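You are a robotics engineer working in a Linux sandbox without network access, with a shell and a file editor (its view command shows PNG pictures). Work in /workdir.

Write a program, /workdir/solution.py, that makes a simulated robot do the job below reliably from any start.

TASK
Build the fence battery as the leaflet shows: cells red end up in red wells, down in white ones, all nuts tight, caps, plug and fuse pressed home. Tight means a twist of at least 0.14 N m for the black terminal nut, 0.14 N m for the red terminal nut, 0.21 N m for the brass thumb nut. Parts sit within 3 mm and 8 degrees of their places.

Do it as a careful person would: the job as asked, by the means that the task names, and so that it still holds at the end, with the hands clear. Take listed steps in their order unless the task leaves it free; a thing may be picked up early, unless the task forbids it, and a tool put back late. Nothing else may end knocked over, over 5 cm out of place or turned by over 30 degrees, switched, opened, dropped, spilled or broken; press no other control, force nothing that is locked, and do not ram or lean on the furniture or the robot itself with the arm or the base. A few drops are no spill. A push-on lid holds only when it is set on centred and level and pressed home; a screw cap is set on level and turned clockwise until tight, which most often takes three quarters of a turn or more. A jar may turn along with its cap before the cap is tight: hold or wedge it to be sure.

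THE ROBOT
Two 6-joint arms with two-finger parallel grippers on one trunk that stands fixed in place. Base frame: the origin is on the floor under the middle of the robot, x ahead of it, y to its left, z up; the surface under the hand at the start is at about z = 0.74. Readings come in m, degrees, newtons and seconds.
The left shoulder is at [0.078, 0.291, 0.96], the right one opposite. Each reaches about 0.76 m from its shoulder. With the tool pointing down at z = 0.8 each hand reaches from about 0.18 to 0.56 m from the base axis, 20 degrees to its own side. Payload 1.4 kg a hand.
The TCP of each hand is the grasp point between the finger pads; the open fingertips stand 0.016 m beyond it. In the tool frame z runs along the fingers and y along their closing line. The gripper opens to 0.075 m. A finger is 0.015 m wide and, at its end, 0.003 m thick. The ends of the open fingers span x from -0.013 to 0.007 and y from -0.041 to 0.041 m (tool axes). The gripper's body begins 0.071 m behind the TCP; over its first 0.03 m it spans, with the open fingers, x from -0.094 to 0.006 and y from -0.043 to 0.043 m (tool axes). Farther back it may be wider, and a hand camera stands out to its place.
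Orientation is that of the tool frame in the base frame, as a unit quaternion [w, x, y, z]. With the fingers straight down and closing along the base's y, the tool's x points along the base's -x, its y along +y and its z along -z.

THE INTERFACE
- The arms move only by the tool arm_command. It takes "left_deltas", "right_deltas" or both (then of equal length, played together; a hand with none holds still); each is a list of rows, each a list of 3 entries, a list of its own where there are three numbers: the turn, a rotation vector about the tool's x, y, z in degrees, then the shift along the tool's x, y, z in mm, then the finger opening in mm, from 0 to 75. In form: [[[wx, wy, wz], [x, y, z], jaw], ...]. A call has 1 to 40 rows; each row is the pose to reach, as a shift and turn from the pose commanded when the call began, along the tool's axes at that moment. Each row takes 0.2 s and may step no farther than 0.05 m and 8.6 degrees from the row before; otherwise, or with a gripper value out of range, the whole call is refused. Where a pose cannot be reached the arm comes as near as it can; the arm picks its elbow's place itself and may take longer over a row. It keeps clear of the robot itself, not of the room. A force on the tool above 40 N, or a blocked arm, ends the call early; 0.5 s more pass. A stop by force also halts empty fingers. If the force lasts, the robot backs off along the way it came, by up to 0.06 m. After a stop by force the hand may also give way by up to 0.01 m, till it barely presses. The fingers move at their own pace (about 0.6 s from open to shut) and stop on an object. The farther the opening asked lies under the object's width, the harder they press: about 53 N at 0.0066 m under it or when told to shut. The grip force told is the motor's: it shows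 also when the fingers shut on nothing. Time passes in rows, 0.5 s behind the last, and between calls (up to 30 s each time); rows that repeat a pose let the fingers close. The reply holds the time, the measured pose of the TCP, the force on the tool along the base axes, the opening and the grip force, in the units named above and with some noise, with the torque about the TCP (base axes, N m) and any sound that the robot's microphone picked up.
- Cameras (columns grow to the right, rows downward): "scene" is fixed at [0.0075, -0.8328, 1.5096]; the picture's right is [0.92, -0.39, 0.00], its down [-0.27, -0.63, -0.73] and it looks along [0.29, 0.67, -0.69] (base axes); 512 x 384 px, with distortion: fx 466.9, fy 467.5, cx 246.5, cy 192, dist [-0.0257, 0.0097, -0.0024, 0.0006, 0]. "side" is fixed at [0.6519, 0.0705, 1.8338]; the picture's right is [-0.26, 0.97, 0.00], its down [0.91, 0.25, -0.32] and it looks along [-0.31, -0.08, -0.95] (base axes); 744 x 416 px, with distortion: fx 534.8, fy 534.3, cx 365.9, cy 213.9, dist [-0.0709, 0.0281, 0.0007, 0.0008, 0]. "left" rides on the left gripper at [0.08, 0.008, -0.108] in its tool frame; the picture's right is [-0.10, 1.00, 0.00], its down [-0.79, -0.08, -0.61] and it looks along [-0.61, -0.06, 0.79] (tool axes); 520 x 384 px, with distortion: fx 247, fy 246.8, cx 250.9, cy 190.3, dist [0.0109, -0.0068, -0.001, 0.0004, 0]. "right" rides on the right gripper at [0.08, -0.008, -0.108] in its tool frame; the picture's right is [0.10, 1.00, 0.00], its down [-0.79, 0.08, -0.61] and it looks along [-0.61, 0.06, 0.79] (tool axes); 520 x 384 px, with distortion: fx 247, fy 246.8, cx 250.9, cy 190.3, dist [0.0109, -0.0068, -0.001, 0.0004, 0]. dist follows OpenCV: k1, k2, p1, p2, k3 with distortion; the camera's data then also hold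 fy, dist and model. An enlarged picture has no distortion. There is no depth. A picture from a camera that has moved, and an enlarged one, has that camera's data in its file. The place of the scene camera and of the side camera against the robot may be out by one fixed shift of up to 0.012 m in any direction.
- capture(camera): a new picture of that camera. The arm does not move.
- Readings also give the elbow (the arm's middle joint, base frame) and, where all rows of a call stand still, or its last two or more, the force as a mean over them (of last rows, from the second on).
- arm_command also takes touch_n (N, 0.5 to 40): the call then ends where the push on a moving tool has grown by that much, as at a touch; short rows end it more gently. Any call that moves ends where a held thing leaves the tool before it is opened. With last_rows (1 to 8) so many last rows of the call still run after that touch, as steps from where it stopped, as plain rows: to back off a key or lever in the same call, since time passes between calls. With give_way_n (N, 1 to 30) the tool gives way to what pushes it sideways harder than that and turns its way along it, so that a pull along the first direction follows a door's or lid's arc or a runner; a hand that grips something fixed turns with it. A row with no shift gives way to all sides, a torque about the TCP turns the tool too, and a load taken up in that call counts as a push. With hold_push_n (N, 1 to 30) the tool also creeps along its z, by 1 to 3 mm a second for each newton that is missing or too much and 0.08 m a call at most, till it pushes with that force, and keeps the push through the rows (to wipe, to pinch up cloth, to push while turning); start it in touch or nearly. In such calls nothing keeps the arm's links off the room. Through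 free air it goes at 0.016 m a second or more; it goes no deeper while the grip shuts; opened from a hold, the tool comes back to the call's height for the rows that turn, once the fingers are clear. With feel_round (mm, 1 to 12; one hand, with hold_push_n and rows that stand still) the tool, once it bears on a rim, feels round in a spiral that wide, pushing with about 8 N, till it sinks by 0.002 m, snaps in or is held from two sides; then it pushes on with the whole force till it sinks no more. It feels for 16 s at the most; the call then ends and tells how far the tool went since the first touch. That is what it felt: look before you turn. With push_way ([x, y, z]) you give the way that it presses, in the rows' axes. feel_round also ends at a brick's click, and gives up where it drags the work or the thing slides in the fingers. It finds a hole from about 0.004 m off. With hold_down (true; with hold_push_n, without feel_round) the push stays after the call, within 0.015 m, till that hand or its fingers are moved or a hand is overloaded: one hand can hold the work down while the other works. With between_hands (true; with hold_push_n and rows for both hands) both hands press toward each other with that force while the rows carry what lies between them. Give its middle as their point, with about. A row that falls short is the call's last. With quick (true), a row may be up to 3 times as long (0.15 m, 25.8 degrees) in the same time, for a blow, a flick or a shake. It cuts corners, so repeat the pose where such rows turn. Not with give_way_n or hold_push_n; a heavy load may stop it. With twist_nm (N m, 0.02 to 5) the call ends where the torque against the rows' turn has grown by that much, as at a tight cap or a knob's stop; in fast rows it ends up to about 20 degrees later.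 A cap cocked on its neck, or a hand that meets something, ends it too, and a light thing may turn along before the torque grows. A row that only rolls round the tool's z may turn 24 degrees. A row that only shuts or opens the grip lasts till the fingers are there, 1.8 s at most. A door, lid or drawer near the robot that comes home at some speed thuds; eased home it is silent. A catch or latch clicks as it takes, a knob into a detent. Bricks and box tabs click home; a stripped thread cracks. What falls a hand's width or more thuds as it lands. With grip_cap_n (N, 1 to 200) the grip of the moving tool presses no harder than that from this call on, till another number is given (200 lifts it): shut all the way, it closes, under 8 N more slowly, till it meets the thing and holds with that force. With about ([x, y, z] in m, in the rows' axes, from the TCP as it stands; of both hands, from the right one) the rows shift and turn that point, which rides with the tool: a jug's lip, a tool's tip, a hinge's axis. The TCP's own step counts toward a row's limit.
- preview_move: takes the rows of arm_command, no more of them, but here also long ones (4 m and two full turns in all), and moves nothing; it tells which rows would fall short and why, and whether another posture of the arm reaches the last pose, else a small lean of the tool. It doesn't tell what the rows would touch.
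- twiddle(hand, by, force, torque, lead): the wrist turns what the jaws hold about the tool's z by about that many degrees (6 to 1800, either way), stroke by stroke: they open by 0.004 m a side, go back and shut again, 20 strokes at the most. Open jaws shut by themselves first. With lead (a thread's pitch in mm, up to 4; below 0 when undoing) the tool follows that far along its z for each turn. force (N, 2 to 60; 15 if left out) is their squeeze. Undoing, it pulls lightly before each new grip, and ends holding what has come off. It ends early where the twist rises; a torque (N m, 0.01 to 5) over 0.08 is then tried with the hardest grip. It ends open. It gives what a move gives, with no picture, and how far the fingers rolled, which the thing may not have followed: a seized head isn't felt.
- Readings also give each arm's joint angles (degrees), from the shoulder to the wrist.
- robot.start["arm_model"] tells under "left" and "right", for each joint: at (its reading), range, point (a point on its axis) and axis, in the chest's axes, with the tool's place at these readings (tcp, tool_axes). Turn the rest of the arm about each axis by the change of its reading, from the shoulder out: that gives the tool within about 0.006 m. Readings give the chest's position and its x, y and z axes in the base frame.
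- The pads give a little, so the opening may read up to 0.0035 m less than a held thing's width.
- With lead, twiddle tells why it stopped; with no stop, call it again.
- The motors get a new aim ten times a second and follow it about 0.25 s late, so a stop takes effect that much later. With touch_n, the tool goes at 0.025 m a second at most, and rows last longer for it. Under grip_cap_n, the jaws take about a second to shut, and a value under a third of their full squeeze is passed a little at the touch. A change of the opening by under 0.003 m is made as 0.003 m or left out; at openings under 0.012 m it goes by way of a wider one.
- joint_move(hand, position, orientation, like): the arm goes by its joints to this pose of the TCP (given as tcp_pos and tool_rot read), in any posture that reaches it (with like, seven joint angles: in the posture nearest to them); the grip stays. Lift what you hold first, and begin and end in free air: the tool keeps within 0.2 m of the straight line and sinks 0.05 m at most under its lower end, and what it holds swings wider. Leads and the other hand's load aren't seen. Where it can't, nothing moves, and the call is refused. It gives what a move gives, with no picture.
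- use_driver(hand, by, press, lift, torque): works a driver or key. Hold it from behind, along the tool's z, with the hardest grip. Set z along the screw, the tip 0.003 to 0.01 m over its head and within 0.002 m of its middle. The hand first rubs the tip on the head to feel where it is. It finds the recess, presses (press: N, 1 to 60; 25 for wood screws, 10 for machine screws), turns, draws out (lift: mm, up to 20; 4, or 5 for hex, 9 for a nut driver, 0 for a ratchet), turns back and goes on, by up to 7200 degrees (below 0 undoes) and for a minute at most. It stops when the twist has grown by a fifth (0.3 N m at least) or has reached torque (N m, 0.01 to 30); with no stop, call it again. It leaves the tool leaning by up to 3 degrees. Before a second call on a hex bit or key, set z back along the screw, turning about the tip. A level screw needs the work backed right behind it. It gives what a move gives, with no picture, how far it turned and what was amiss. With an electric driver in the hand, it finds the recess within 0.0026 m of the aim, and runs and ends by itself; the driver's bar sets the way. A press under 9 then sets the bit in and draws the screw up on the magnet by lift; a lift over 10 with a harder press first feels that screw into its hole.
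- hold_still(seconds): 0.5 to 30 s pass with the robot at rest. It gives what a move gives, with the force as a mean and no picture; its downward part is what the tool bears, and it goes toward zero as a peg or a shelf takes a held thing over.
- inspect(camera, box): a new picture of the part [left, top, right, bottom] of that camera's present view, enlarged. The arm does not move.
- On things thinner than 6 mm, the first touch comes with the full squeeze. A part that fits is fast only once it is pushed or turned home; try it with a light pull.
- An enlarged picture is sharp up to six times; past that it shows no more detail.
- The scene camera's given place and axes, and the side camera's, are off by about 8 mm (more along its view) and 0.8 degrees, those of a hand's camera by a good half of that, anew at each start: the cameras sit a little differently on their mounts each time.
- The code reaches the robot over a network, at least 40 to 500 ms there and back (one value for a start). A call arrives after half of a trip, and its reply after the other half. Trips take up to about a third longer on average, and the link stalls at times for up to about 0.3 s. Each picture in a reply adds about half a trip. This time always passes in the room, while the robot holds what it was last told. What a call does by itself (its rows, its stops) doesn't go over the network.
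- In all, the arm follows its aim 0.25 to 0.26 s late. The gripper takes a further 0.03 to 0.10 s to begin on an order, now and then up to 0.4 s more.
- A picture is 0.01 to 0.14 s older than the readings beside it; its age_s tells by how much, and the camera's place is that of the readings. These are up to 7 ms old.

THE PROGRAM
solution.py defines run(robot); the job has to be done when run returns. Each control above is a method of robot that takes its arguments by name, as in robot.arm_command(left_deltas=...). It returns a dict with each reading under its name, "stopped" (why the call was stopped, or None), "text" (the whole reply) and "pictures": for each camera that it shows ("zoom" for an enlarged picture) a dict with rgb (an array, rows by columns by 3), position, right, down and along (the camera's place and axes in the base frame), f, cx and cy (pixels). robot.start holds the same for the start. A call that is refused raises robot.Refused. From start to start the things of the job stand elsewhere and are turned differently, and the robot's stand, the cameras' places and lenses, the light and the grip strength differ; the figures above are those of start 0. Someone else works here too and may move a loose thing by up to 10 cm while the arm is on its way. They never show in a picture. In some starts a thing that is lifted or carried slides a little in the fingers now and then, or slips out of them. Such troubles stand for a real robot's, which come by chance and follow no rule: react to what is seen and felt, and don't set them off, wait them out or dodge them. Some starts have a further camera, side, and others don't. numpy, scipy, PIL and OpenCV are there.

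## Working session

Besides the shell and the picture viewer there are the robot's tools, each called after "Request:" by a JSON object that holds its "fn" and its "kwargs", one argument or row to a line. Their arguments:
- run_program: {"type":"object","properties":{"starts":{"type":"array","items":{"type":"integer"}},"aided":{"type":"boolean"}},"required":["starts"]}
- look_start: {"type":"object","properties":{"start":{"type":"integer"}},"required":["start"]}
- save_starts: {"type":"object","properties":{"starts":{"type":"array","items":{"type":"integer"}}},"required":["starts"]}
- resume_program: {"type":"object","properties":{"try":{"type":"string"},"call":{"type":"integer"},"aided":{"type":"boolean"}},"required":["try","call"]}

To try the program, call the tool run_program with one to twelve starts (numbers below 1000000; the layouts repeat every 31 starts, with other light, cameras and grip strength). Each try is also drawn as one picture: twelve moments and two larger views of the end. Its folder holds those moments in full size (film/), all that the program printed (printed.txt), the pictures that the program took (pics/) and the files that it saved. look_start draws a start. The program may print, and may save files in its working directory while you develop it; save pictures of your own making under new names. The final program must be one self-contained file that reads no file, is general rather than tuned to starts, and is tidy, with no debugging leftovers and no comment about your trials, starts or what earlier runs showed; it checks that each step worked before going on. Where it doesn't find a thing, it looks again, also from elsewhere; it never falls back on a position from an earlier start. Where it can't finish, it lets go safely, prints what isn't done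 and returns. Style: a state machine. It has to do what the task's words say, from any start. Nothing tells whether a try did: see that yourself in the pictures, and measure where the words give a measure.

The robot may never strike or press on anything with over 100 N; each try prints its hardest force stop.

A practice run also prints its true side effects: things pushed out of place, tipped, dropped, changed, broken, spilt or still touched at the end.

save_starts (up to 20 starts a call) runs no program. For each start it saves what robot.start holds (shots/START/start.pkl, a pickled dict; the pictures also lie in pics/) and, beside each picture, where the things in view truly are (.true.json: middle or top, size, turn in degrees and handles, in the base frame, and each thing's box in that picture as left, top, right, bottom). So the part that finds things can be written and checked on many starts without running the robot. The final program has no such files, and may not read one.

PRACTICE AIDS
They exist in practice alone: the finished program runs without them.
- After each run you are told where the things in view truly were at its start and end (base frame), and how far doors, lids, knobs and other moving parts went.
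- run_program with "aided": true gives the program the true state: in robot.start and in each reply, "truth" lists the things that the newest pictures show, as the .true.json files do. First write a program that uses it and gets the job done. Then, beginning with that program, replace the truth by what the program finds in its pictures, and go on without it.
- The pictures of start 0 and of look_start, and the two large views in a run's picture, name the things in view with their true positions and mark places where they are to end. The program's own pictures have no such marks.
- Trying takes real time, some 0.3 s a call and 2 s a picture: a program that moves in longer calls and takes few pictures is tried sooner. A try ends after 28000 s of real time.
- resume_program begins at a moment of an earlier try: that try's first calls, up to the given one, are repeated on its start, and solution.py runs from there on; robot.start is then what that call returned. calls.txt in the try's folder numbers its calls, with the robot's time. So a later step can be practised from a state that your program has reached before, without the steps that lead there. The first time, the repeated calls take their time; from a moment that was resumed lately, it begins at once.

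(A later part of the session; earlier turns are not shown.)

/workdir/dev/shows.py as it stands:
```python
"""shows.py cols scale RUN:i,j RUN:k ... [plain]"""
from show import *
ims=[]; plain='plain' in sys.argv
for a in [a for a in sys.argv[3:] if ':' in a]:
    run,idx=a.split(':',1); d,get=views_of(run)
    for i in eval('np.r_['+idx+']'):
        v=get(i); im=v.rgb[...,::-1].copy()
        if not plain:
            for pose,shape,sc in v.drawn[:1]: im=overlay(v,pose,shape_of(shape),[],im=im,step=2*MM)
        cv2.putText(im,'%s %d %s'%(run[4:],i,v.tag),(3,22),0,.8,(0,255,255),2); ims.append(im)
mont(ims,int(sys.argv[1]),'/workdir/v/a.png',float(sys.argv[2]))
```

```bash
cd /workdir; cat src/g_bench.py src/e_find.py
```

```text
# ---------------------------------------------------------------- the bench

class Bench:
    """What is known of the table, and the arms that work on it."""

    def __init__(self, robot):
        self.arms = self.left, self.right = Arm(robot, 'left'), Arm(robot, 'right')
        self.holder, self.leaflet, self.trays, self.parts, self.doubted = None, [], [], [], []
        self.holder_lost, self.taken = False, []

    def scene(self, *but):
        """All that is known to stand on the table, as (pose, shape)."""
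        fixed = [] if self.holder is None else [(self.holder, HOLDER)]
        return [TABLE] + fixed + self.leaflet + self.trays + [(p.pose, p.kind.shape) for p in self.parts if p not in but and p.pose is not None]

    def tray_of(self, arm):
        return self.trays[arm is self.left][0]

    def relief(self, arm, *but):
        return Relief(self.scene(*but) + [(arm.calibration.base(), STAND)])

    # -- moving about

    def travel(self, arm, goal, jaw=None, rest=2):
        """Go to a pose in free air, over whatever stands in the way."""
        jaw = arm.jaw if jaw is None else jaw
        relief, start = self.relief(arm), arm.tool_at(arm.goal)
        skin = hand_points(arm.opening if arm.load else max(jaw, arm.opening))
        if arm.load:
            skin = np.vstack([skin, apply(arm.load.in_hand, arm.load.kind.skin)])
        routes = []
        for height in min(start[2, 3], goal[2, 3]) + np.array([0, .02, .04, .06, .085, .11, .14, .17, .2]):
            over = [raised(pose, max(0, height - pose[2, 3])) for pose in (start, goal)]
            up, down = arm.line(start, over[0], .025), arm.line(over[1], goal, .025)
            across = arm.steps(up[-1], [arm.solve(over[1])[0]])
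            angles = np.array(arm.steps(up[-1], across, .008, 2 * DEG))
            poses = arm.tool_at(angles)
            ends = np.minimum(*(norm(gap(poses, pose) * [1, 1, 1, .1, .1, .1], axis=1) for pose in (start, goal)))
            points = apply(raised(poses, -np.minimum(ends * .6, .028)), skin)
            short = (np.minimum(ends * .4, .012) - 2 * MM - np.minimum(relief.room(points), arm.chain.clearance(angles) - 8 * MM)).max()
            routes.append((max(short, 0), len(routes), [up, across, down]))
            if short <= 0:
                break
        path, last = [], arm.goal
        for leg in min(routes)[2]:
            if np.abs(leg[-1] - last).max() > 1e-3:
                path, last = path + path[-1:] + leg, leg[-1]
        if not arm.follow(path or [last], jaw, rest):
            arm.shunned.append(goal)
            raise Trouble(f'the {arm.side} arm was stopped on its way')

    def park(self, arm):
        spot = frame([.22, arm.sign * .44, .97], pointing(arm.sign * 25 * DEG, 10 * DEG))
        if norm(apply(arm.calibration.base(), spot[:3, 3]) - arm.tool()[:3, 3]) > .03:
            self.travel(arm, arm.calibration.base() @ spot, rest=0)

    def check_fingers(self, arm):
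        for y, tilt in ((.14, 5), (.05, 15), (.22, 0)):
            self.travel(arm, frame([.3, arm.sign * y - .08, .96], pointing(0, tilt * DEG)))
            if arm.find_fingers():
                return
        raise Trouble(f'the {arm.side} fingers did not show clearly in their camera')

    def other(self, arm):
        return self.left if arm is self.right else self.right

    def take_turn(self, arm):
        """Have the other arm make room."""
        self.park(self.other(arm))

    # -- looking

    def in_sight(self, arm, tools, points):
        """For each tool pose, whether all the points show above the fingers and, where they can, beyond the shelf."""
        camera = tools @ arm.mount
        uv, tips = arm.pixels(camera, points), arm.pixels(arm.mount, np.array([[.007, 0, .02]]))[0]
        eye, spots = (apply(inv(arm.calibration.base()), p) for p in (camera[..., None, :3, 3], points))
        passing = spots + (eye - spots) * (SHELF_EDGE[2] - spots[:, 2:]) / (eye[..., 2:] - spots[:, 2:])
        hidden = (passing[..., 0] < SHELF_EDGE[0]) & (spots[:, 0] > SHELF_EDGE[0] + .03)
        return ((uv > 2) & (uv < [CAMERA_SIZE[0] - 2, tips[1]])).all((-1, -2)) & ~hidden.any(-1)

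    def vantage(self, arm, points, far=.24, heading=0., slant=20 * DEG, lowest=.9):
        """A tool pose from which the camera sees the points: best that far off, along that heading and slant."""
        target, relief = points.mean(0), self.relief(arm)
        grid = np.meshgrid(np.arange(-90, 91, 30) * DEG, np.arange(0, 51, 10) * DEG, np.array([10, 18, 26]) * DEG, far * np.array([1, 1.2, 1.45, 1.8]))
        turned, tilt, off, distance = (g.ravel() for g in grid)
        tilt = tilt - 10 * DEG
        rot = pointing(arm.bearing(target) + turned, tilt)
        sight = np.c_[-np.sin(off), 0 * off, np.cos(off)] * distance[:, None] + arm.mount[:3, 3]
        tools = frame(target - (rot @ sight[..., None])[..., 0], rot)
        cost = (np.abs(turned - heading) + 2 * np.abs(tilt + off - slant) + 1.5 * (distance / far - 1) + 3 * arm.dislike(tools)
                + 5 * ~self.in_sight(arm, tools, points) + 50 * (arm.spare(tools) < 4 * DEG) + 50 * (tools[:, 2, 3] < lowest))
        skin = hand_points(75)
        for k in np.argsort(cost):
            if cost[k] < 50 and relief.room(apply(raised(tools[k], -.015), skin)) > .01:
                return tools[k]
        return None

    def learn_from(self, arm, view, fit):
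        """Tell the arm's calibration where this fit of the holder puts its camera."""
        pose = self.holder @ inv(fit.pose) @ view.pose
        lever = np.eye(6)
        lever[:3, 3:] = -skew(pose[:3, 3] - self.holder[:3, 3])
        lever = lever @ np.kron(np.eye(2), self.holder[:3, :3])
        arm.calibration.learn(view.q, view.way, pose, lever @ inv(fit.info + np.eye(6)) @ lever.T)

    def find_holder(self):
        arm = self.right
        for pos, yaw, tilt in (((.32, -.12, .98), 0, 18), ((.28, -.2, .97), 0, 3), ((.42, -.08, .98), 0, 25),
                               ((.32, -.02, .97), 0, 12), ((.34, -.3, .98), 0, 20)):
            self.travel(arm, frame(pos, pointing(yaw * DEG, tilt * DEG)))
            view = arm.look()
            fit = spot_holder(view)
            if fit:
                tcp = frame(arm.tool()[:3, 3])
                upright = tcp @ frame(rot=turn(np.cross(fit.pose[:3, 2], UP))) @ inv(tcp) @ fit.pose
                self.holder = level([*upright[:2, 3], TABLE_Z], yaw_of(upright))
                self.learn_from(arm, view, fit)
                return
        raise Trouble('the cell holder was not found')

    def find_holder_again(self):
        """Look for the holder, with all that is fitted to it, after it has been moved."""
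        fitted = [(inv(self.holder) @ p.pose, p.kind.shape) for p in self.parts if p.fitted]
        for arm, heading in product((self.right, self.left), np.array([0, 45, -45]) * DEG):
            self.take_turn(arm)
            if self.go_to_see(arm, apply(self.holder, circle(.17, 4) - [.04, 0, 0]), .38, heading, lowest=.99):
                fit = spot_holder(arm.look(), fitted)
                if fit:
                    self.shift_holder(level([*fit.pose[:2, 3], TABLE_Z], yaw_of(fit.pose)))
                    self.holder_lost = False
                    return
        raise Trouble('the cell holder was not found again')

    def gaze(self, arm, target, heading, tilt, roll, far):
        """A tool pose from which the camera sees the target clear of the fingers; None if there is none."""
        rot = pointing(arm.bearing(target) + heading * DEG, tilt * DEG) @ about(0, roll * DEG)
        pos = target - rot @ (unit(np.array([-.33, 0, .94])) * far + arm.mount[:3, 3])
        pos[2] = max(pos[2], .925)
        return frame(pos, rot) if arm.spare(frame(pos, rot)) > 0 and pos[0] > .22 else None

    def calibrate(self, arm):
        """Learn the arm's errors from views of the holder; returns these views."""
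        target, views = apply(self.holder, [-.01, 0, .03]), []
        for heading, tilt, roll, far in ((0, 20, 0, .33), (35, 30, -6, .3), (60, 8, 6, .27), (20, 0, -6, .26), (0, 36, 6, .28),
                                         (-25, 5, 6, .3), (-60, 10, -6, .27), (-40, 30, 0, .3), (0, 12, 0, .23)):
            goals = (self.gaze(arm, target, heading, tilt + more, roll, far + more * .002) for more in range(0, 40, 6))
            goal = next((g for g in goals if g is not None), None)
            if goal is None:
                continue
            self.travel(arm, goal)
            view = arm.look(apply(self.holder, HOLDER.corners * 1.15) if arm.calibration.seen else None)
            fit = Fit([view], self.holder, HOLDER, [], [.01] * 3 + [.03] * 3, .013) if arm.calibration.seen else None
            if not fit or fit.score < .62:
                fit = spot_holder(view)
            if fit:
                self.learn_from(arm, view, fit)
                view.pose = self.holder @ inv(fit.pose) @ view.pose
                views.append(view)
        if len(arm.calibration.seen) < 4:
            raise Trouble(f'the {arm.side} camera saw too little of the holder')
        return views

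    def see_holder(self, arm, near):
        """The holder's pose as this arm sees it round a point; what is known of its place follows suit."""
        corners = apply(self.holder, HOLDER.corners)
        view, others = arm.look(corners[norm((corners - near)[:, :2], axis=1) < .1], 3), self.scene()[2:]
        spread = [.002, .002, .001, .004, .004, .01]
        fit = Fit([view], self.holder, HOLDER, others, spread, 4 * MM, 2 * MM)
        if fit.score < .5:
            guess = search([view], self.holder, HOLDER, others, [.016, .016, 0, 6 * DEG], 2 * MM, 5 * MM)[0]
            fit = plainest(iter([fit, Fit([view], guess, HOLDER, others, spread, 4 * MM, 2 * MM)]))
        if fit.score < .3:
            self.holder_lost = True
            raise Trouble('the cell holder is not where it was seen')
        local = apply(inv(fit.pose), near)
        self.shift_holder(level([*near[:2], TABLE_Z], yaw_of(fit.pose)) @ frame([*-local[:2], 0]))
        return fit.pose

    def shift_holder(self, pose):
        for part in self.parts:
            if part.fitted:
                part.pose = pose @ inv(self.holder) @ part.pose
        self.holder = pose

    def find_leaflet(self, views):
        """Where the leaflet stands behind the holder; if it does not show, the room there is kept free."""
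        pose, score = search(views, self.holder @ frame([.24, 0, 0]), LEAFLET, self.scene(), [.1, .08, 0, 16 * DEG], 6 * MM, 8 * MM)
        self.leaflet = [(pose if score > .3 else self.holder @ frame([.17, 0, 0]), LEAFLET)]

    def find_tray(self, arm):
        """Find the tray on this arm's side of the holder; returns close views of it and of the table round it."""
        shape, guess, views = LEFT_TRAY if arm is self.left else RIGHT_TRAY, self.holder @ frame([.03, arm.sign * .3, 0]), []
        for heading in np.array([0, 45, -45]) * DEG:
            if self.go_to_see(arm, apply(guess, circle(.16, 4)), .38, heading, lowest=.98):
                views.append(arm.look())
                pose, score = search(views, guess, shape, self.scene(), [.11, .07, 0, 14 * DEG], 6 * MM, 10 * MM)
                if score > .35:
                    tiles = self.survey(arm, self.patches(pose))
                    pose = search(tiles, pose, shape, self.scene(), [.012, .012, 0, 2 * DEG], 2 * MM, 10 * MM)[0]
                    fit = Fit(tiles, pose, shape, self.scene(), [.004, .004, 1e-5, 1e-5, 1e-5, .02], 8 * MM, 5 * MM)
                    self.trays.append((fit.pose, shape))
                    return tiles
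        raise Trouble(f'the {arm.side} tray was not found')

    def go_to_see(self, arm, points, *how, **more):
        pose = self.vantage(arm, points, *how, **more)
        if pose is not None:
            self.travel(arm, pose)
        return pose is not None

    @staticmethod
    def patches(tray):
        """Spots that cover a tray and the table round it."""
        return apply(tray, [(x, y * (-1) ** i, .015) for i, x in enumerate((.16, .04, -.08, -.2)) for y in (-.14, 0, .14)])

    def survey(self, arm, spots, heading=0.):
        """Pictures of the patches of table round these spots."""
        views = []
        for spot in spots:
            patch = spot + circle(.11, 8)
            eye = (arm.tool() @ arm.mount)[:3, 3]
            if not views or not self.in_sight(arm, arm.tool(), patch) or unit(eye - spot)[2] < .78:
                self.go_to_see(arm, patch, .33, heading, lowest=.93)
            views.append(arm.look(patch))
        return views

    # -- parts

    def locate(self, views, kinds, least=.45):
        """Find in these views the parts of these kinds whose places are not known."""
        for kind in kinds:
            missing = [p for p in self.parts if p.kind is kind and p.pose is None and p.in_hand is None]
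            known, sightings = [thing for thing in self.scene()[1:] if thing[1] not in (LEFT_TRAY, RIGHT_TRAY)], []
            rounds = [(kind.standing, None), (kind.fallen, None)]
            if any(p.last_seen is not None for p in missing):
                rounds.append((kind.standing + kind.fallen + kind.propped, Relief(self.scene())))
            for rests, ledges in rounds if missing else ():
                parts = [(p.pose, p.kind.shape) for p in self.parts
                         if p.pose is not None and p.kind is not GUARD and (p.kind is kind or not (ledges and p.fitted))]
                found = [(score, view, pose) for view in views if rests
                         for score, pose in candidates(view.without(parts), kind, rests, self.trays, known, ledges, len(missing) + 1)
                         if self.may_lie(view, kind, pose)]
                found = sorted(found, key=lambda f: -f[0])[:5 * len(missing) + 3]
                for _, view, pose in found:
                    sightings.append(Sighting(view, kind, pose, self.scene()))
                    sightings[-1].score *= 1 - .15 * min(1, 4 * abs(np.sin(2 * lean_of(pose))))
                best = agreed(sightings, known, [at for k, at in self.doubted if k is kind])
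                if len(best) >= len(missing) and best[len(missing) - 1].score > .6:
                    break
            for part, seen in zip(missing, best if missing else ()):
                part.pose = grounded(self.trays, kind, seen.pose) if seen.score > least else None

    def may_lie(self, view, kind, pose):
        """Whether this is a free place on a tray, on the holder or on the table."""
        middle = apply(pose, kind.shape.middle)
        ring = middle * [1, 1, 0] + TABLE_Z * UP + circle(kind.shape.radius + .012, 24)
        ground = LOOKS['table'](*view.sample(view.smooth, view.pixels(ring)[None])[0].T)
        ground |= cast(self.scene(), view.pose[:3, 3], unit(ring - view.pose[:3, 3]))[2] != 'table'
        taken = any(norm(p.middle - middle) < .016 for p in self.parts if p.pose is not None)
        above = heights(self.scene(*self.parts), middle[None])[0] < max(middle[2], TRAY_Z + .015)
        return above and not taken and (on_tray(self.trays, middle) or ground.mean() > .65)

    def lose(self, part):
        part.last_seen, part.pose = part.middle, None
        self.doubted.append((part.kind, part.last_seen))

    def examine(self, part):
        """Look closely from several sides at a part that may lie in any way; True if it is there."""
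        kind, others, views = part.kind, self.scene(part), []
        arm, points = min(self.arms, key=lambda arm: abs(arm.reach(part.middle) - .3)), kind.shape.around(part.pose, .02)
        self.take_turn(arm)
        for heading, slant in (0, 0), (60, 25), (-60, 25):
            if self.go_to_see(arm, points, .21, heading * DEG, slant * DEG):
                views.append(arm.look(points))
        foot = np.r_[part.middle[:2], apply(part.pose, kind.shape.corners)[:, 2].min()]
        guesses = [part.pose] + [moved(rest, foot) for rest in kind.standing + kind.fallen + kind.propped]
        score, pose = best_rest(views, kind, guesses, others)
        if score > .33:
            part.pose = grounded(self.trays, kind, pose)
        else:
            self.lose(part)
        return part.pose is not None

    def look_in_seat(self, part, step):
        """See whether a part that was lost near its seat has come to rest there."""
        seat, shape = self.holder @ step.seat, part.kind.shape
        arm = self.left if step.seat[1, 3] > 0 else self.right
        if part.last_seen is None or norm((part.last_seen - seat[:3, 3])[:2]) > .06:
            return
        self.take_turn(arm)
        points = np.vstack([shape.around(raised(seat, height), 6 * MM) for height in (0, step.mouth)])
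        if self.go_to_see(arm, points, slant=30 * DEG, lowest=.92):
            seat, view = self.see_holder(arm, seat[:3, 3]) @ step.seat, arm.look(points)
            seen = max((Sighting(view, part.kind, raised(seat, height), self.scene(), seated=True)
                        for height in np.arange(0, step.mouth + 4 * MM, 8 * MM)), key=lambda s: s.score)
            part.pose = seen.pose if seen.score > .45 else None

    def look_for(self, part):
        """Search for a lost part: round the place where it was last, then everywhere, from changing sides."""
        near = self.tray_of(self.left if part.kind in LEFT_KINDS else self.right)[:3, 3] if part.last_seen is None else part.last_seen
        first = self.left if apply(inv(self.holder), near)[1] > 0 else self.right
        close = near * [1, 1, 0] + TRAY_Z * UP + np.vstack([[0, 0, 0], circle(.11, 6)])
        middle = apply(self.holder, [(x, y, .01) for x, y in ((-.14, -.07), (-.14, .07), (.15, .07), (.15, -.07))])
        rounds = [(first, close, 0)]
        for heading in np.array([0, 60, -60]) * DEG:
            for arm in first, self.other(first):
                rounds.append((arm, np.vstack([self.patches(self.tray_of(arm)), middle]), heading))
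        for arm, spots, heading in rounds:
            self.take_turn(arm)
            views = self.survey(arm, spots, heading)
            for _ in range(3):
                self.locate(views, [part.kind], .3 if heading or spots is close else .4)
                if part.pose is None:
                    break
                if not part.kind.fallen or self.examine(part):
                    return
            part.last_seen = near
        raise Trouble(f'a {part.kind.name} was not found')

    def free_spots(self, part):
        """Places on the trays at which a part can be set down."""
        grid = [(x, y, .009) for x in np.arange(-.135, .14, .03) for y in np.arange(-.105, .11, .03)]
        spots = np.vstack([apply(pose, grid) for pose, _ in self.trays])
        reach = max(.022, part.kind.shape.radius * .7)
        ground = spots[:, None] + 2 * MM * UP + np.vstack([circle(reach * k, 16) for k in (.1, .55, 1)])
        tried = [any(norm(spot - other) < .04 for other in self.taken) for spot in spots]
        return spots[(Relief(self.scene(part)).room(ground) >= .008) & ~np.array(tried)]

# ---------------------------------------------------------------- finding things

def blobs(mask, least):
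    """The pixel coordinates of each patch in a mask, the largest first."""
    count, labels, stats, _ = cv2.connectedComponentsWithStats(mask.astype(np.uint8))
    order = sorted(range(1, count), key=lambda k: -stats[k, cv2.CC_STAT_AREA])
    return [np.argwhere(labels == k)[:, ::-1].astype(float) for k in order if stats[k, cv2.CC_STAT_AREA] >= least]


def spot_holder(view, fitted=()):
    """The holder as this view shows it, found by its yellow rail with no guess; None if it isn't there."""
    r, g, b = view.smooth.transpose(2, 0, 1)
    yellow = cv2.morphologyEx(((b < .5 * g) & (g > .66 * r) & (g < 1.1 * r) & (r > 60)).astype(np.uint8),
                              cv2.MORPH_CLOSE, np.ones((7, 7), np.uint8))
    found = []
    for patch in blobs(yellow, 300)[:3]:
        points = view.ground(patch, TABLE_Z + .035)
        corners = cv2.boxPoints(cv2.minAreaRect(points[:, :2].astype(np.float32)))
        long_side = max(corners[1] - corners[0], corners[2] - corners[1], key=norm)
        yaw = wrap(np.arctan2(long_side[1], long_side[0]) - np.pi / 2, np.pi)
        guess = level([*corners.mean(0), TABLE_Z], yaw) @ frame([.068, 0, 0])
        guess = search([view], guess, HOLDER, [TABLE] + [(guess @ p, s) for p, s in fitted], [.04, .04, 0, 9 * DEG], 4 * MM, 7 * MM)[0]
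        found.append(Fit([view], guess, HOLDER, [(guess @ p, s) for p, s in fitted], [.03] * 3 + [.08] * 3, .02))
        if found[-1].score > .68:
            break
    best = max(found, key=lambda f: f.score, default=None)
    return best if best and best.score > (.5 if fitted else .6) and best.count > 300 else None


class Sighting:
    """A part of some kind as one view shows it near a guess.

    It is taken to be at the height of the guess, or if it is seated straight over or under it, unless it clearly is not."""

    def __init__(self, view, kind, guess, others, reach=5 * MM, seated=False):
        shape, upright, pivot = kind.shape, not askew(guess), frame(kind.shape.middle)
        turns, spin = (.14 if kind.sides else 0) if upright else .24, .06 if kind.sides else 1e-5
        plain, lean = (level(guess[:3, 3], yaw_of(guess)), .006) if upright else (guess, .1)
        likely, free = np.array([[0, 0, reach] if seated else [reach, reach, 0], [reach, reach, 4 * MM]])
        trials = [(plain, likely, lean), (plain, free, lean)]
        if not upright:
            trials += [(guess @ pivot @ frame(rot=about(1, tip)) @ inv(pivot), likely, lean) for tip in (-.22, .22)]
        elif lean_of(guess) > 8 * DEG:
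            trials.append((guess, free, .08))
        elif np.ptp(heights(others, apply(guess, kind.skin * (1 if kind.sides else .7))).clip(0)) > 2 * MM:
            trials.append((raised(guess, 2 * MM), free * [1, 1, 1.4], .05))
        fit = plainest(Fit([view], search([view], pose, shape, others, [*extent, turns], 1.1 * MM + reach / 20)[0], shape, others,
                           [*np.clip(extent, 1.2 * MM, 2 * MM), lean, lean, spin], 2 * MM, 1.5 * MM) for pose, extent, lean in trials)
        faces = Faces(view, fit.pose, shape, others)
        self.pose, self.middle = fit.pose, apply(fit.pose, shape.middle)
        outline, likeness = fit.score * min(1, faces.shown / .5), faces.likeness(fit.pose[None])[0]
        self.score, self.doubtful = outline * likeness, outline * likeness ** .5 < .27


def best_rest(views, kind, guesses, others):
    """The pose near one of the guesses on which some close views agree best, and how clear it is to them."""
    found = [search(views, guess, kind.shape, others, [.015, .015, .012, 0], 3 * MM) for guess in guesses]
    found = sorted(found, key=lambda f: -f[1])[:20]
    found.sort(key=lambda f: -f[1] * sum(Faces(view, f[0], kind.shape, others).likeness(f[0][None])[0] for view in views))
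    poses = []
    for pose, _ in found:
        if len(poses) < 4 and all(norm((pose - other)[:3, (1, 2) if kind.sides else 2]) > .3 for other in poses):
            poses.append(pose)
    trials = [sorted((Sighting(view, kind, pose, others) for view in views), key=lambda s: -s.score) for pose in poses]
    best = max(trials, key=lambda seen: sum(s.score for s in seen))
    return (np.mean([s.score for s in best[:2]]), best[0].pose) if views else (0., None)


def agreed(sightings, known, doubted):
    """The best sighting of each place, the best first: better where other views agree, worse at doubted places."""
    groups = []
    for seen in sorted(sightings, key=lambda s: -s.score):
        group = next((g for g in groups if norm(g[0].middle - seen.middle) < .016), None)
        groups.append([seen]) if group is None else group.append(seen)
    best = [copy(g[0]) for g in groups]
    for seen, group in zip(best, groups):
        seen.score += .2 * sum(s.score for s in group[1:3])
        seen.score *= vacancy(known, seen.middle[None])[0] * .6 ** sum(norm(seen.middle - at) < .012 for at in doubted)
    return sorted(best, key=lambda s: -s.score)


def on_tray(trays, points, margin=6 * MM):
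    return np.any([(np.abs(apply(inv(pose), points)[..., :2]) < shape.solids[0].size + margin).all(-1) for pose, shape in trays], 0)


def grounded(trays, kind, pose):
    """The pose set down on the tray or the table, if it is nearly there or lies sunk into it."""
    corners = apply(pose, kind.shape.corners)
    drop = (np.where(on_tray(trays, corners, -3 * MM), TRAY_Z, TABLE_Z) - corners[:, 2]).max()
    flat = abs(np.sin(2 * lean_of(pose))) < .08
    return raised(pose, drop * (flat and abs(drop) < 5 * MM or askew(pose) and drop > 0))


def vacancy(known, spots):
    """How likely a part is to be at each spot: less so where another thing is known to stand."""
    return np.where(heights(known, spots) > TABLE_Z + 2 * MM, .55, 1)


def footholds(view, uv, rise, trays, ledges):
    """The spots on the trays, and those elsewhere, over which these pixels show a point that high up.

    ledges: the relief of the things on which a part may have landed, if any."""
    wood, other = (view.ground(uv, z + rise) - rise * UP for z in (TRAY_Z, TABLE_Z))
    other = [other[~on_tray(trays, other)]]
    for z in LEDGES if ledges else ():
        spots = view.ground(uv, z + rise) - rise * UP
        other.append(spots[(np.abs(ledges.at(spots) - z) < 3 * MM).any(0)])
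    return wood[on_tray(trays, wood)], np.vstack(other)


def candidates(view, kind, rests, trays, known, ledges, most):
    """The poses, with their scores, at which the view looks most like a part of this kind that rests in one of the given ways."""
    size = np.array(view.rgb.shape[1::-1])
    centre = view.ground(size / 2, TRAY_Z + kind.height / 2)[0] - kind.height / 2 * UP
    stride = max(3, 2.5 * MM * view.f / norm(centre - view.pose[:3, 3]))
    grid = np.stack(np.meshgrid(*(np.arange(stride, n, stride) for n in size)), -1).reshape(-1, 2)
    main = max(kind.shape.solids, key=lambda solid: solid.colour in LOOKS and np.ptp(solid.corners(), axis=0).prod())
    tint = LOOKS[main.colour](*np.moveaxis(view.smooth, -1, 0)).astype(np.float32)
    grid = grid[view.sample(cv2.blur(tint, (int(8 * stride),) * 2), grid[None])[0] > .08]
    found = []
    for backdrop, spots in zip((WOOD, TABLE), footholds(view, grid, kind.height / 2, trays, ledges)):
        vacant = vacancy(known, spots) if len(spots) else None
        for rest in rests if len(spots) else ():
            poses, sample = moved(rest, spots), moved(rest, centre)
            likeness = Faces(view, sample, kind.shape, []).likeness(poses, 5)
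            like = np.flatnonzero(likeness > .45)
            edges = Edges(view, sample, kind.shape, [backdrop], kind.shape.radius / 5) if len(like) else ()
            if len(edges):
                score = edges.scores(poses[like], .7 * stride) / len(edges) * (likeness * vacant)[like]
                found += [(score[k], poses[like[k]]) for k in np.argsort(-score)[:60] if score[k] > .2]
    chosen = []
    for score, pose in sorted(found, key=lambda f: -f[0]):
        if len(chosen) < most and all(norm(apply(pose, kind.shape.middle) - apply(p, kind.shape.middle)) > .02 for _, p in chosen):
            chosen.append((score, pose))
    return chosen
```

```bash
cd /workdir; sed -n '/DROP fuse/,/DROP plug/p' runs/043_start5/log.txt | cut -c1-150 | head -60; echo; sed -n '/DROP fuse/,/DROP plug/p' runs/043_start7/log.txt | grep -v "^  learn\|^  anchor\|^  holder" | cut -c1-130 | sed -n '20,130p'
```

```text
DROP fuse row 4 of 18 at [0.4 0.  0.9] open 0.0
TROUBLE the right arm was stopped on its way
== recover fuse call 119 t 229 cpu 30
  anchor right adrift False [ 0.7 -0.6  0.  -0.1 -0.1 -0.2] dt 1.1
  glide [ 0.4  0.5  2.1  0.3 -0.2  0.1] F [-1.  -0.4 -1.4]
== choose fuse call 124 t 238 cpu 30
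== search fuse call 124 t 238 cpu 30
  anchor left adrift False [ 0.5  0.6  2.  -0.1 -0.1 -0.2] dt 54.1
  locate fuse scores 1.09 0.19 0.04 (array([ 64., 260.,   5.]), 4)
  locate cpu 1.7
  rest [58, 59, 60] 0.77 cpu 7.6
  EXAMINED [350.  81. 762.] lean 4 ('red terminal nut', 0, array([  5.5, -62.2,   3.5]))
== choose fuse call 146 t 278 cpu 40
== approach fuse call 146 t 278 cpu 40
  plan fuse right final cost 2.3 tilt 4 open 48 rel 42 head -0>8 sweep 0 hold 18.6
  anchor right adrift False [-0.2  0.3 -0.1  0.   0.  -0.2] dt 1.1
  sight 61 0.54 (fit 0.51) [ 1.  -0.6  3.7 -3.  -2.7 -1.2]
== grasp fuse call 150 t 297 cpu 41
  glide [ 0.8  1.4  3.2  0.5 -0.2  0.1] F [ 0.3  0.2 -0.3]
  sight 62 0.74 (fit 0.74) [-1.6  1.2  2.8  0.5 -1.9  0.1]
  shut 27.8 52N [ 1.1  0.7  2.2  0.2 -0.  -0.1]
  glide [-0.7 -1.4 -5.  -0.3  0.4 -0.1] F [-2.6 -2.8 -0.2]
  inhand 63 0.45 0.47 n122 [-0.9  0.  -0.8 -0.1  2.6 -0.6] y 0.0 open 27.8 slant 8
== onward fuse call 160 t 326 cpu 41
== insert fuse call 160 t 326 cpu 41
  holder 64 0.63 n1138 [-1.1 -0.1 -0.5 -0.   0.  -0.1]
  inhand 65 0.63 0.73 n89 [ 0.2  0.3 -0.  -0.   0.8  0.1] y 0.3 open 27.8 slant 8
  AIM [-1.3  4.  36.3  0.   0.3  0.3] F [ 1.3  1.5 -0.3]
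  holder 66 0.65 n1083 [ 0.3 -0.3 -0.3 -0.1 -0.1 -0. ]
  inhand 67 0.68 0.69 n117 [-0.2 -0.8  0.3  0.   0.   0.1] y -0.5 open 27.8 slant 9
  AIM [ 0.7  1.1 20.8  0.1  0.1 -0.1] F [ 0.9  0.6 -0.6]
  holder 68 0.64 n993 [ 0.2  0.  -0.3 -0.1 -0.   0. ]
  inhand 69 0.63 0.62 n122 [ 0.5  0.5 -0.7 -0.   0.1 -0.2] y 0.0 open 27.8 slant 9
  AIM [-3.  -0.6 10.  -0.3  0.7  0.3] F [0.5 0.9 2.8]
== seat fuse call 171 t 344 cpu 42
== press fuse call 172 t 350 cpu 42
  holder 70 0.64 n993 [-0.3  0.8 -0.5 -0.1 -0.1  0.1]
  inhand 71 0.62 0.54 n134 [ 0.1  0.  -0.2  0.1 -0.1  0.1] y 0.0 open 27.8 slant 9
  AIM [-3.  -0.7 10.   0.1  0.6  0.4] F [-1.2 -1.5 11.6]
  PRESS [(array([-2.4, -2.1, 10.6]), True)]
  holder 72 0.64 n988 [ 0.3 -0.3 -0.7 -0.1 -0.1 -0.1]
  inhand 73 0.58 0.51 n129 [-0.2  0.   0.   0.2 -0.2  0.2] y 0.1 open 27.8 slant 8
  AIM [-2.6 -0.6 10.   0.   0.3  0.2] F [-2.4 -2.1 10.6]
  holder 74 0.64 n993 [-0.3  0.2 -0.5 -0.1 -0.1  0.1]
  inhand 75 0.59 0.59 n119 [ 0.2 -0.  -0.1  0.   0.2  0.1] y 0.0 open 27.8 slant 9
  AIM [-2.2 -0.5 10.   0.1  0.9 -0. ] F [-0.4 -1.4 11.2]
  PRESS [(array([-1.1, -1.6, 11.9]), True)]
  holder 76 0.64 n997 [ 0.3 -0.4 -0.8 -0.1 -0.  -0. ]
  inhand 77 0.57 0.54 n126 [-0.1  0.  -0.1 -0.  -0.3 -0.1] y 0.1 open 27.8 slant 8
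  AIM [-2.3 -0.2 10.2  0.1  0.4  0.1] F [-1.1 -1.6 11.9]
  holder 78 0.64 n1003 [-0.2  0.4 -0.7 -0.1 -0.   0. ]
  inhand 79 0.59 0.58 n125 [ 0.2 -0.  -0.1  0.   0.3  0.1] y 0.0 open 27.8 slant 9
  AIM [-2.  -0.1 10.4  0.1  0.9 -0. ] F [ 0.7 -0.6 12.6]
  PRESS [(array([ 0.1, -1. , 12.1]), True)]
  holder 80 0.64 n1009 [ 0.  -0.5 -0.7 -0.1 -0.1 -0.1]
  inhand 81 0.58 0.56 n124 [-0.  -0.   0.   0.   0.   0.1] y 0.0 open 27.8 slant 9
  AIM [-1.7  0.2 10.1  0.2  0.7 -0. ] F [ 0.1 -1.  12.1]
  PULL True [(array([0.8, 1.4, 1. ]), array([ 0.6, -1.1, -0.4])), (array([2.6, 2.8, 3.7]), array([ 1.8,  0.6, -0.5])), (array([0.1, 1.3, 1.1]), array(
== release fuse call 192 t 396 cpu 45
    ! 194 398.4 None [('heard', 'thud')]

  glide [ 3.4 -2.5  6.6 -0.7 -0.9 -0.3] F [ 2.7 -1.6  0.3]
  sight 69 0.45 (fit 0.12) [-2.  -2.3  4.6 -0.7 -0.6  0.5]
  shut 28.1 51N [ 0.7 -0.4  0.6 -0.1 -0.1  0. ]
  glide [ 1.5 -0.5  0.5 -0.2 -0.3 -0.1] F [-1.6  0.7 -0.2]
  inhand 70 0.37 0.39 n127 [ 0.2 -0.4 -2.2  2.1 -0.7 -0.9] y -0.4 open 28.1 slant -71
== onward fuse call 171 t 333 cpu 58
== set_down fuse call 171 t 333 cpu 58
  inhand 71 0.41 0.36 n127 [ 0.6  0.2 -1.   0.3 -0.2 -0. ] y -0.2 open 28.1 slant -71
  glide [ 2.6 -3.4  1.7 -0.6 -0.4 -0. ] F [-0.3  0.3  1. ]
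  glide [ 1.1 -0.9 -1.3 -0.  -0.1  0.2] F [ 1.8 -0.4 -0.1]
== choose fuse call 179 t 358 cpu 58
== approach fuse call 179 t 358 cpu 58
  rest [72, 73, 74] 0.66 cpu 9.7
  EXAMINED [369.  97. 754.] lean 75 ('red terminal nut', 0, array([-72.1, -59.2,  -5. ]))
  plan fuse left via swing cost 2.3 tilt 25 open 48 rel 42 head 57>-1 sweep 0 hold 21.0
  sight 75 0.30 (fit 0.59) [ -1.5  -0.4   3.3 -12.4   8.7   0.2]
== grasp fuse call 188 t 386 cpu 69
  glide [ 1.7  0.   0.7 -0.1 -0.2  0.1] F [ 1.6  1.2 -0.9]
  sight 76 0.20 (fit 0.49) [-1.9 -1.   2.5 -7.1  3.5 -0. ]
  shut 28.1 51N [-0.  -0.1  0.  -0.  -0.  -0. ]
  glide [ 0.7 -0.1 -1.4  0.  -0.1  0. ] F [ 1.4 -0.2 -0.4]
  inhand 77 0.40 0.44 n125 [ 1.1  0.1  1.1 -0.8  2.7 -0.4] y 0.1 open 28.1 slant 53
== onward fuse call 194 t 400 cpu 69
== straighten fuse call 194 t 400 cpu 69
  inhand 78 0.39 0.36 n126 [ 0.2  0.2 -0.4 -0.2 -0.1 -0.2] y 0.3 open 28.1 slant 53
  glide [ 0.2  0.2 -4.6  0.2  0.2 -0. ] F [ 3.9 -1.9  0. ]
  inhand 79 0.20 0.54 n137 [ 25.8  -0.1 -10.9   0.1  67.5  -0.2] y 0.2 open 28.1 slant 68
  plan fuse left via swing cost 2.1 tilt 0 open 48 rel 42 head -2>-2 sweep 0 hold 23.4
== onward fuse call 203 t 425 cpu 70
== straighten fuse call 203 t 425 cpu 70
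  inhand 80 0.47 0.46 n142 [ 0.1  0.1 -0.4 -0.2 -0.6 -0.2] y 0.3 open 28.1 slant 67
  glide [-1.1  0.4 -2.9  0.1  0.2 -0.1] F [-0.5  0.3 -1.4]
  inhand 81 0.17 0.57 n133 [ 26.   -0.2 -10.1   0.   67.7  -0.1] y 0.2 open 28.1 slant 68
  plan fuse left via swing cost 2.1 tilt 0 open 48 rel 42 head -2>-2 sweep 0 hold 23.4
== onward fuse call 212 t 448 cpu 70
== straighten fuse call 212 t 448 cpu 70
  inhand 82 0.39 0.49 n142 [ 1.4  0.1 -4.1  0.4  9.  -0. ] y 0.3 open 28.1 slant 77
  glide [-0.3  0.2 -3.5  0.1  0.3  0.1] F [ 2.  -1.8 -0.2]
  inhand 83 0.21 0.53 n135 [25.8 -0.2 -9.3 -0.  67.9 -0. ] y 0.1 open 28.1 slant 68
  plan fuse left via swing cost 2.1 tilt 1 open 48 rel 42 head -2>-2 sweep 0 hold 23.2
== onward fuse call 220 t 469 cpu 71
== straighten fuse call 220 t 469 cpu 71
  inhand 84 0.45 0.52 n142 [-0.2  0.1 -0.1 -0.  -0.2 -0.3] y 0.2 open 28.1 slant 68
  glide [ 2.1 -1.7  2.4 -0.2 -0.4  0. ] F [ 0.6 -0.3  0.8]
  inhand 85 0.20 0.56 n119 [26.2 -0.2 -8.9  0.1 63.2 -0.2] y 0.0 open 28.1 slant 63
  plan fuse left via swing cost 1.9 tilt 1 open 48 rel 42 head -2>-2 sweep 0 hold 23.3
== onward fuse call 229 t 492 cpu 71
== straighten fuse call 229 t 492 cpu 72
  inhand 86 0.45 0.42 n116 [-0.2  0.1 -0.1 -0.2 -0.1 -0. ] y 0.1 open 28.1 slant 63
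  glide [ 0.   0.8 -2.8  0.3  0.4  0.1] F [-3.2  1.5  0.2]
  inhand 87 0.19 0.56 n123 [24.2 -0.3 -8.6  0.1 63.6 -0.1] y -0.2 open 28.1 slant 64
  plan fuse left via swing cost 1.9 tilt 1 open 48 rel 42 head -2>-2 sweep 0 hold 22.9
== onward fuse call 237 t 512 cpu 72
== straighten fuse call 237 t 512 cpu 72
  inhand 88 0.44 0.46 n139 [-0.  -0.1 -0.2 -0.2  0.2 -0.2] y -0.3 open 28.1 slant 64
  glide [ 0.2 -0.1 -0.4  0.2  0.1 -0.1] F [-1.4  0.9 -0.3]
  inhand 89 0.19 0.57 n123 [24.4  0.2 -6.8 -0.1 60.3  0.2] y -0.1 open 28.1 slant 60
  plan fuse left via swing cost 1.9 tilt 1 open 48 rel 42 head -3>-2 sweep 0 hold 22.8
== onward fuse call 246 t 535 cpu 72
== straighten fuse call 246 t 535 cpu 73
  inhand 90 0.46 0.44 n121 [ 0.2 -0.1 -0.5 -0.2 -0.6 -0.2] y -0.3 open 28.1 slant 60
  glide [ 1.  -0.6 -1.1  0.1 -0.1 -0.1] F [ 1.9 -1.4  0.5]
  inhand 91 0.34 0.57 n63 [-15.3  -0.   -4.1   0.4 -48.1   1. ] y -0.3 open 28.1 slant -48
  plan fuse left via cost 0.6 tilt 1 open 48 rel 42 head -3>-121 sweep 0 hold 26.6
== onward fuse call 254 t 554 cpu 73
== set_down fuse call 254 t 554 cpu 73
  inhand 92 0.54 0.54 n69 [ 0.7 -0.   1.8 -0.2  2.8  0.2] y -0.3 open 28.1 slant -45
  glide [ 1.2 -2.4 -0.1 -0.5 -0.1 -0.2] F [0.  1.5 0.9]
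  glide [ 0.2 -1.1 -1.1  0.1 -0.   0.1] F [ 0.  -1.  -0.2]
== choose fuse call 261 t 575 cpu 73
== approach fuse call 261 t 575 cpu 73
  plan fuse right final cost 0.8 tilt 10 open 28 rel 22 head -30>91 sweep 0 hold 16.2
  sight 93 0.21 (fit 0.27) [ -5.9 -10.1   1.9   0.4   0.2  -2.1]
TROUBLE the fuse is not where it was seen
== recover fuse call 265 t 587 cpu 74
  glide [-0.9 -1.6 -1.1 -0.   0.1 -0. ] F [-1.6 -0.3 -1.2]
== choose fuse call 268 t 595 cpu 74
== search fuse call 268 t 595 cpu 74
  locate fuse scores 1.13 0.40 0.13 (array([-88., 294.,  16.]), 94)
  locate cpu 2.4
  rest [101, 102, 103] 0.60 cpu 8.8
  EXAMINED [372. 109. 754.] lean 91 ('red terminal nut', 0, array([-68.6, -47.2,  -5. ]))
== choose fuse call 290 t 634 cpu 86
== approach fuse call 290 t 634 cpu 86
  rest [104, 105, 106] 0.62 cpu 9.6
  EXAMINED [372. 109. 754.] lean 90 ('red terminal nut', 0, array([-69.2, -47.7,  -5.3]))
  plan fuse left via swing cost 2.4 tilt 35 open 48 rel 42 head -123>-1 sweep 0 hold 21.3
  sight 107 0.57 (fit 0.56) [ 0.4  1.4  0.8  0.8 -1.8  0.1]
== grasp fuse call 299 t 668 cpu 96
  glide [ 0.9 -1.   1.8 -0.  -0.4 -0.2] F [0.6 0.1 0.1]
  sight 108 0.50 (fit 0.53) [ 0.2 -0.6  0.1  0.1 -0.2 -0.2]
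  shut 28.1 51N [ 0.1  0.4  0.2  0.1 -0.  -0. ]
  glide [-1.  -0.6 -2.2 -0.1  0.2  0.2] F [ 0.4  0.7 -1.4]
  inhand 109 0.56 0.43 n141 [ 0.6 -0.4  0.6 -0.  -0.1 -0.6] y -0.4 open 28.1 slant 55
== onward fuse call 306 t 685 cpu 97
== straighten fuse call 306 t 685 cpu 97
  inhand 110 0.54 0.51 n118 [ 0.4  0.  -0.9 -0.3 -0.5 -0.1] y -0.4 open 28.1 slant 54
  glide [-0.8  0.7 -6.7  0.3  0.6 -0. ] F [ 0.2 -0.4 -1.2]
  inhand 111 0.17 0.56 n119 [22.2  0.4 -8.2 -0.3 61.5  0.5] y -0.1 open 28.1 slant 61
  plan fuse left via swing cost 1.9 tilt 1 open 48 rel 42 head -1>-1 sweep 0 hold 21.6
== onward fuse call 316 t 715 cpu 97
== give_up fuse call 316 t 715 cpu 97
  glide [ 0.2  0.  -5.5  0.2  0.4 -0. ] F [ 4.3 -2.4  0.6]
  plan fuse left via cost 5.6 tilt 1 open 48 rel 43 head -1>-123 sweep 0 hold 21.6
  inhand 112 0.44 0.55 n117 [-2.   0.3  2.5  0.  -5.4 -0.1] y 0.2 open 28.1 slant 56
  glide [ 1.3 -2.7  1.7 -0.2 -0.3 -0.3] F [-0.8  0.7  1.7]
  glide [-0.  -1.3 -0.1 -0.1 -0.1  0.1] F [-0.1  0.7 -0.8]
== finish fuse call 327 t 743 cpu 98
```

```bash
cd /workdir/dev; python3 shows.py 4 .55 043_start7:77,78,79,80,81,91,110,111 ; cat ../src/b_models.py | sed -n 1,165p
```

```text
# ---------------------------------------------------------------- the things (mm)

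WELLS = [((x, y), colour) for x in (50, 2) for y, colour in ((76, 'red'), (28, 'white'), (-28, 'red'), (-76, 'white'))]
POSTS = [(26, 52), (26, -52)]
TERMINALS = dict(black=(-62, 98.2), red=(-62, -98.2))
SOCKET, FUSE_SLOT = (-62, -34.1), (-62, 34.1)
LEDGES = TABLE_Z + np.array([13, 21, 34, 48, 88, 120]) * MM

HOLDER = Shape(
    Prism((85, 135), 0, 5, 'steel', edges='t'), Prism((52, 105), 5, 13.2, 'black', (26, 0), edges='t'),
    Prism((21.9, 124.5), 5, 48.2, 'yellow', (-62, 0)), Prism(12.5, 48, 62.2, 'steel', SOCKET, hole=8.1, edges='th'),
    Prism((5.9, 15.4), 48.8, 63, 'black', FUSE_SLOT, edges='tsb'),
    *(Prism(20.9, 13.2, 34, colour, at, hole=16.1, edges='tsbh') for at, colour in WELLS),
    *(Prism((5.9, 5.9), 13.2, 91, 'black', at) for at in POSTS), *(Prism(4, 91, 130.3, 'steel', at) for at in POSTS),
    *(solid for colour, at in TERMINALS.items() for solid in (
        Prism(15.9, 48, 51.1, colour, at, edges='t'), Prism(9, 51, 54, 'brass', at, edges='t'),
        Prism(2.9, 54, 67.5, 'brass', at, edges=''))))
TABLE = (np.eye(4), Shape(Prism((3000, 3000), 700, TABLE_Z / MM, 'table', edges='')))
SHELF_EDGE = np.array([.135, 0, .86])
STAND = Shape(Prism((105, 400), 700, 925, 'black', (20, 0), edges=''))
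BOARD = [[(x + z * .42, y, z) for x in (0, 3) for y in (212, -212) for z in (low, low + 50)] for low in range(0, 300, 50)]
LEAFLET = Shape(Hull(BOARD[0], 'white', [(BOARD[0][0], BOARD[0][2]), BOARD[0][:2], BOARD[0][2:4]]),
                *(Hull(slab, 'white') for slab in BOARD[1:]), Prism((100, 212), 0, 300, 'white', (226, 0), edges=''))
WOOD = (np.eye(4), Shape(Prism((3000, 3000), 700, TRAY_Z / MM, 'wood', edges='')))


def tray(half_width, *fittings):
    return Shape(Prism((166, half_width), 0, 9, 'wood', edges='tb'), *fittings)


ROW = (93, 31, -31, -93)
FUSE_STAND = Prism((6, 16), 9, 22.3, 'wood', (-30, -31), edges='')
LEFT_TRAY = tray(136.5, *(Prism(21.3, 9, 22.5, 'wood', (x, y), hole=17.5, edges='tsh') for x in (55.5, 120.2) for y in ROW),
                 Prism(12.9, 9, 22.3, 'wood', (-30, -93), hole=8.7, edges='tsh'), FUSE_STAND,
                 *(Prism(2.2, 9, 14, 'wood', (-30, y), edges='') for y in ROW[:2]))
RIGHT_TRAY = tray(135, *(Prism((41, 3.5), 9, 17, 'wood', (115, y), edges='') for y in (75, -75)),
                  *(Prism(4, 9, 18, 'wood', (19.5, y), edges='') for y in (60, -60)),
                  *(Prism(3, 9, 15, 'wood', (-62, y), edges='') for y in ROW))


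class Kind:
    """A kind of part, standing as it is fitted, with its foot at the origin.

    widths: its width between the fingers, for a round grip one number, else one for each quarter turn of the hand.
    holds: the heights above its foot to which the fingertips may come down, the best first.
    sides: how many ways round it fits; 0 for any.
    lies: if it can fall over, how far from its foot it may then be gripped, the best first.
    props: further ways in which it may come to rest after a fall, as a lean and a roll about its axis.
    perch: how high its rests hold it over the tray."""

    def __init__(self, name, shape, widths, holds, sides=0, weight=0., lies=(), props=(), perch=0.):
        self.name, self.shape, self.widths, self.holds = name, shape, widths, np.array(holds) * MM
        self.sides, self.weight, self.height = sides, weight, shape.corners[:, 2].max()
        self.skin = np.vstack([shape.corners] + [p for solid in shape.solids for p, _ in solid.outline(UP, 6 * MM)])
        turns = np.arange(0, 360 / sides, 10) * DEG if sides else [0.]
        self.standing = [level(perch * MM * UP, yaw) for yaw in turns]
        self.waists = np.array(lies) * MM
        self.fallen = self.leaning(90) if lies else []
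        self.propped = [pose for prop in props for pose in self.leaning(*np.ravel(prop))]

    def rest(self, lean, roll=0):
        """The pose in which it rests with its middle over the origin, leaning toward x."""
        pose = frame(rot=about(1, lean * DEG) @ about(2, roll * DEG)) @ frame(-self.shape.middle)
        return raised(pose, -apply(pose, self.shape.corners)[:, 2].min())

    def leaning(self, lean, roll=0):
        """The poses in which it leans that far, in all directions that look different."""
        step = 15 if self.sides or 30 < lean < 150 else 360 if lean == 180 else 45
        return list(level([0, 0, 0], np.arange(0, 360, step) * DEG) @ self.rest(lean, roll))


def lathe(colour, *profile, hole=0):
    """The solids of a turned part, from pairs of radius and height."""
    return [Prism(r0, z0, z1, colour, hole=hole, top=r1, edges='tsb' if z0 == profile[0][1] else 'ts')
            for (r0, z0), (r1, z1) in zip(profile, profile[1:])]


def cell(name, low, high, split, disc):
    return Kind(name, Shape(Prism(16, .9, split, low, edges='sb'), *lathe(high, (16, split), (16, 68.5), (15, 69.5)),
                            Prism(disc, 0, 70, 'steel', edges='t')), 32, (50, 55, 59), weight=1.4, lies=(45, 35, 54, 25, 16),
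                props=(15, 35, 55, 76, 104))


def terminal_nut(colour):
    return Kind(colour + ' terminal nut', Shape(*lathe(colour, (13.5, .4), (13.5, 14.5), (12.55, 19.1), (8.9, 21.25))),
                27, (1.5, 5), lies=[9], props=(16, 65, 115, 155, 180))


CORNER = [(37.25, 28, 0), (36.5, 31.6, 0), (34.5, 34.5, 0), (31.6, 36.5, 0), (28, 37.25, 0)]
SHEET = np.array([np.vstack(apply(level(z * UP, np.arange(4) * np.pi / 2), CORNER)) for z in (0, 2)])
SHEET_EDGES = np.stack([SHEET, np.roll(SHEET, 1, 1)], 2).reshape(-1, 2, 3)

CELL_UP = cell('cell, red end up', 'blue', 'red', 57.9, 6.9)
CELL_DOWN = cell('cell, red end down', 'red', 'blue', 11.2, 13.9)
PLATE = Kind('link plate', Shape(Hull(np.vstack(SHEET), 'copper', SHEET_EDGES), Prism(13.05, 2, 16, 'black', hole=(6.25, 6.25), edges='tsbh')),
             26, (2.5, 4.5), 4, 1.2)
THUMB_NUT = Kind('brass thumb nut', Shape(*lathe('brass', (13.35, 0), (14, .55), (14, 13.42), (13.44, 14), hole=4.8)), 28, (1.5, 4),
                 weight=.6, lies=[7], props=(16, 35, 65))
GUARD = Kind('guard', Shape(Prism((44, 100), 0, 4, 'glass', edges='t'), Prism((26, 7.5), 4, 24, 'black', edges='tsb'),
                            *(Prism(4.9, 0, 4.1, 'wood', (0, y), edges='t') for y in (52, -52))), (16, 52), (6,), 2, 1., perch=7)
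CAP = Kind('white cap', Shape(*lathe('white', (9, 0), (9, 14.8), (6, 17.9))), 18, (2, 4), lies=[9], props=(20, 60, 120, 180))
BLACK_NUT, RED_NUT = terminal_nut('black'), terminal_nut('red')
FUSE = Kind('fuse', Shape(Prism((3.95, 14.4), 12, 32.7, 'orange', edges='tsb'), *(Prism((.4, 3.8), 0, 12, 'glass', (0, y), edges='sb') for y in (6.7, -6.7))),
            (28.8, 8), (15, 18), 2, lies=(22, 27), props=(35, 65, 115, 180, (90, -90)))
PLUG = Kind('plug', Shape(*lathe('brass', (6.8, 0), (8, 1.4), (8, 12.5)), *lathe('black', (12, 12.5), (12, 23.9)),
                          *lathe('green', (11, 23.9), (9.95, 28.7), (7.05, 33.3), (2, 34.6))), 24, (14, 16),
            lies=[18], props=(20, 45, 68, 112, 135, 160))
LEFT_KINDS, RIGHT_KINDS = (CELL_DOWN, CELL_UP, RED_NUT, BLACK_NUT, PLUG, FUSE), (GUARD, PLATE, THUMB_NUT, CAP)


class Part:
    """One loose part: where it is known to be, or how it sits in a hand."""

    def __init__(self, kind, pose=None):
        self.kind, self.pose, self.in_hand, self.fitted, self.last_seen = kind, pose, None, False, None

    @property
    def middle(self):
        return apply(self.pose, self.kind.shape.middle)

    @property
    def slant(self):
        """How far it is swung out of line with the fingers that hold it."""
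        return np.arctan2(-self.in_hand[0, 2], -self.in_hand[2, 2])


def fingers(opening, rim=0.):
    """The two fingers as their camera sees them, in the tool's frame; rim makes them that much thicker."""
    solids = []
    for side in (1, -1):
        def section(near, far, z_near, z_far, inner, outer, far_inner, far_outer):
            return [(x, side * (opening / 2 + y), z) for x, z, ys in
                    ((near + rim, z_near, (inner - rim, outer + rim)), (far - rim, z_far, (far_inner - rim, far_outer + rim))) for y in ys]
        tip = section(7, -5, 13 + 2 * rim, 13 + 2 * rim, -.4, 2.8, -.4, 2.8)
        knee = section(7, -28.3, -13, -13, .8, 7.5, .8, 7.5)
        root = section(7, -49, -58, -36, 3.3, 26.2, 1.8, 7.5)
        solids += [Hull(tip + knee, 'finger', [(tip[1], knee[1]), (tip[2], knee[2]), (tip[0], tip[1])]),
                   Hull(knee + root, 'finger', [(knee[1], root[1]), (knee[2], root[2])])]
    return solids


def gripper_shadow(opening):
    """A shape that covers all that the gripper hides from its camera."""
    roots = [Prism((52, 26), -200, -52, 'finger', (-42, side * (opening / 2 + 24)), edges='') for side in (1, -1)]
    return Shape(*fingers(opening, 1.2), *roots, Prism((55, 50), -200, -62, 'finger', (-45, 0), edges=''))


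def hand_points(opening):
    """Points on the skin of the gripper, its motor and its camera, in the tool's frame."""
    points = []
    for z in (16, 12, 7, 2, -4, -10, -16, -23, -30, -37, -44, -51, -57, -64):
        far = np.interp(-z, [-16, 36, 48, 57], [-5, -51, -70, -94])
        thick = np.interp(-z, [-16, 13, 57], [3, 7.5, 26])
        for x in np.linspace(far, 7, int((7 - far) / 7) + 2):
            outer = min(thick, 3 + .75 * (x - far) + max(0, -z - 30) * .6)
            across = np.linspace(0, outer, int(outer / 7) + 2) if x in (far, 7) else (0, outer)
            points += [(x, side * (opening / 2 + y), z) for y in across for side in (1, -1)]
    points += [(x, y, -63 if abs(y) < opening / 2 else -68) for x in np.linspace(-94, 8, 15) for y in np.linspace(-44, 44, 13)]
    points += [(x, y, -90) for x in (-94, 8) for y in np.linspace(-44, 44, 13)]
    points += [(x, y, z) for x, z in ((68, -112), (80, -100), (92, -100), (106, -112), (106, -128)) for y in np.linspace(-23, 23, 7)]
    points += [(x, y, -116) for x in np.arange(-10, 70, 7) for y in (-10, 0, 10)]
    points += [(-44 + r * np.cos(a), r * np.sin(a), z) for r, z in ((32, -130), (42, -170), (55, -210)) for a in np.arange(20) * np.pi / 10]
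    return np.array(points) * MM
```

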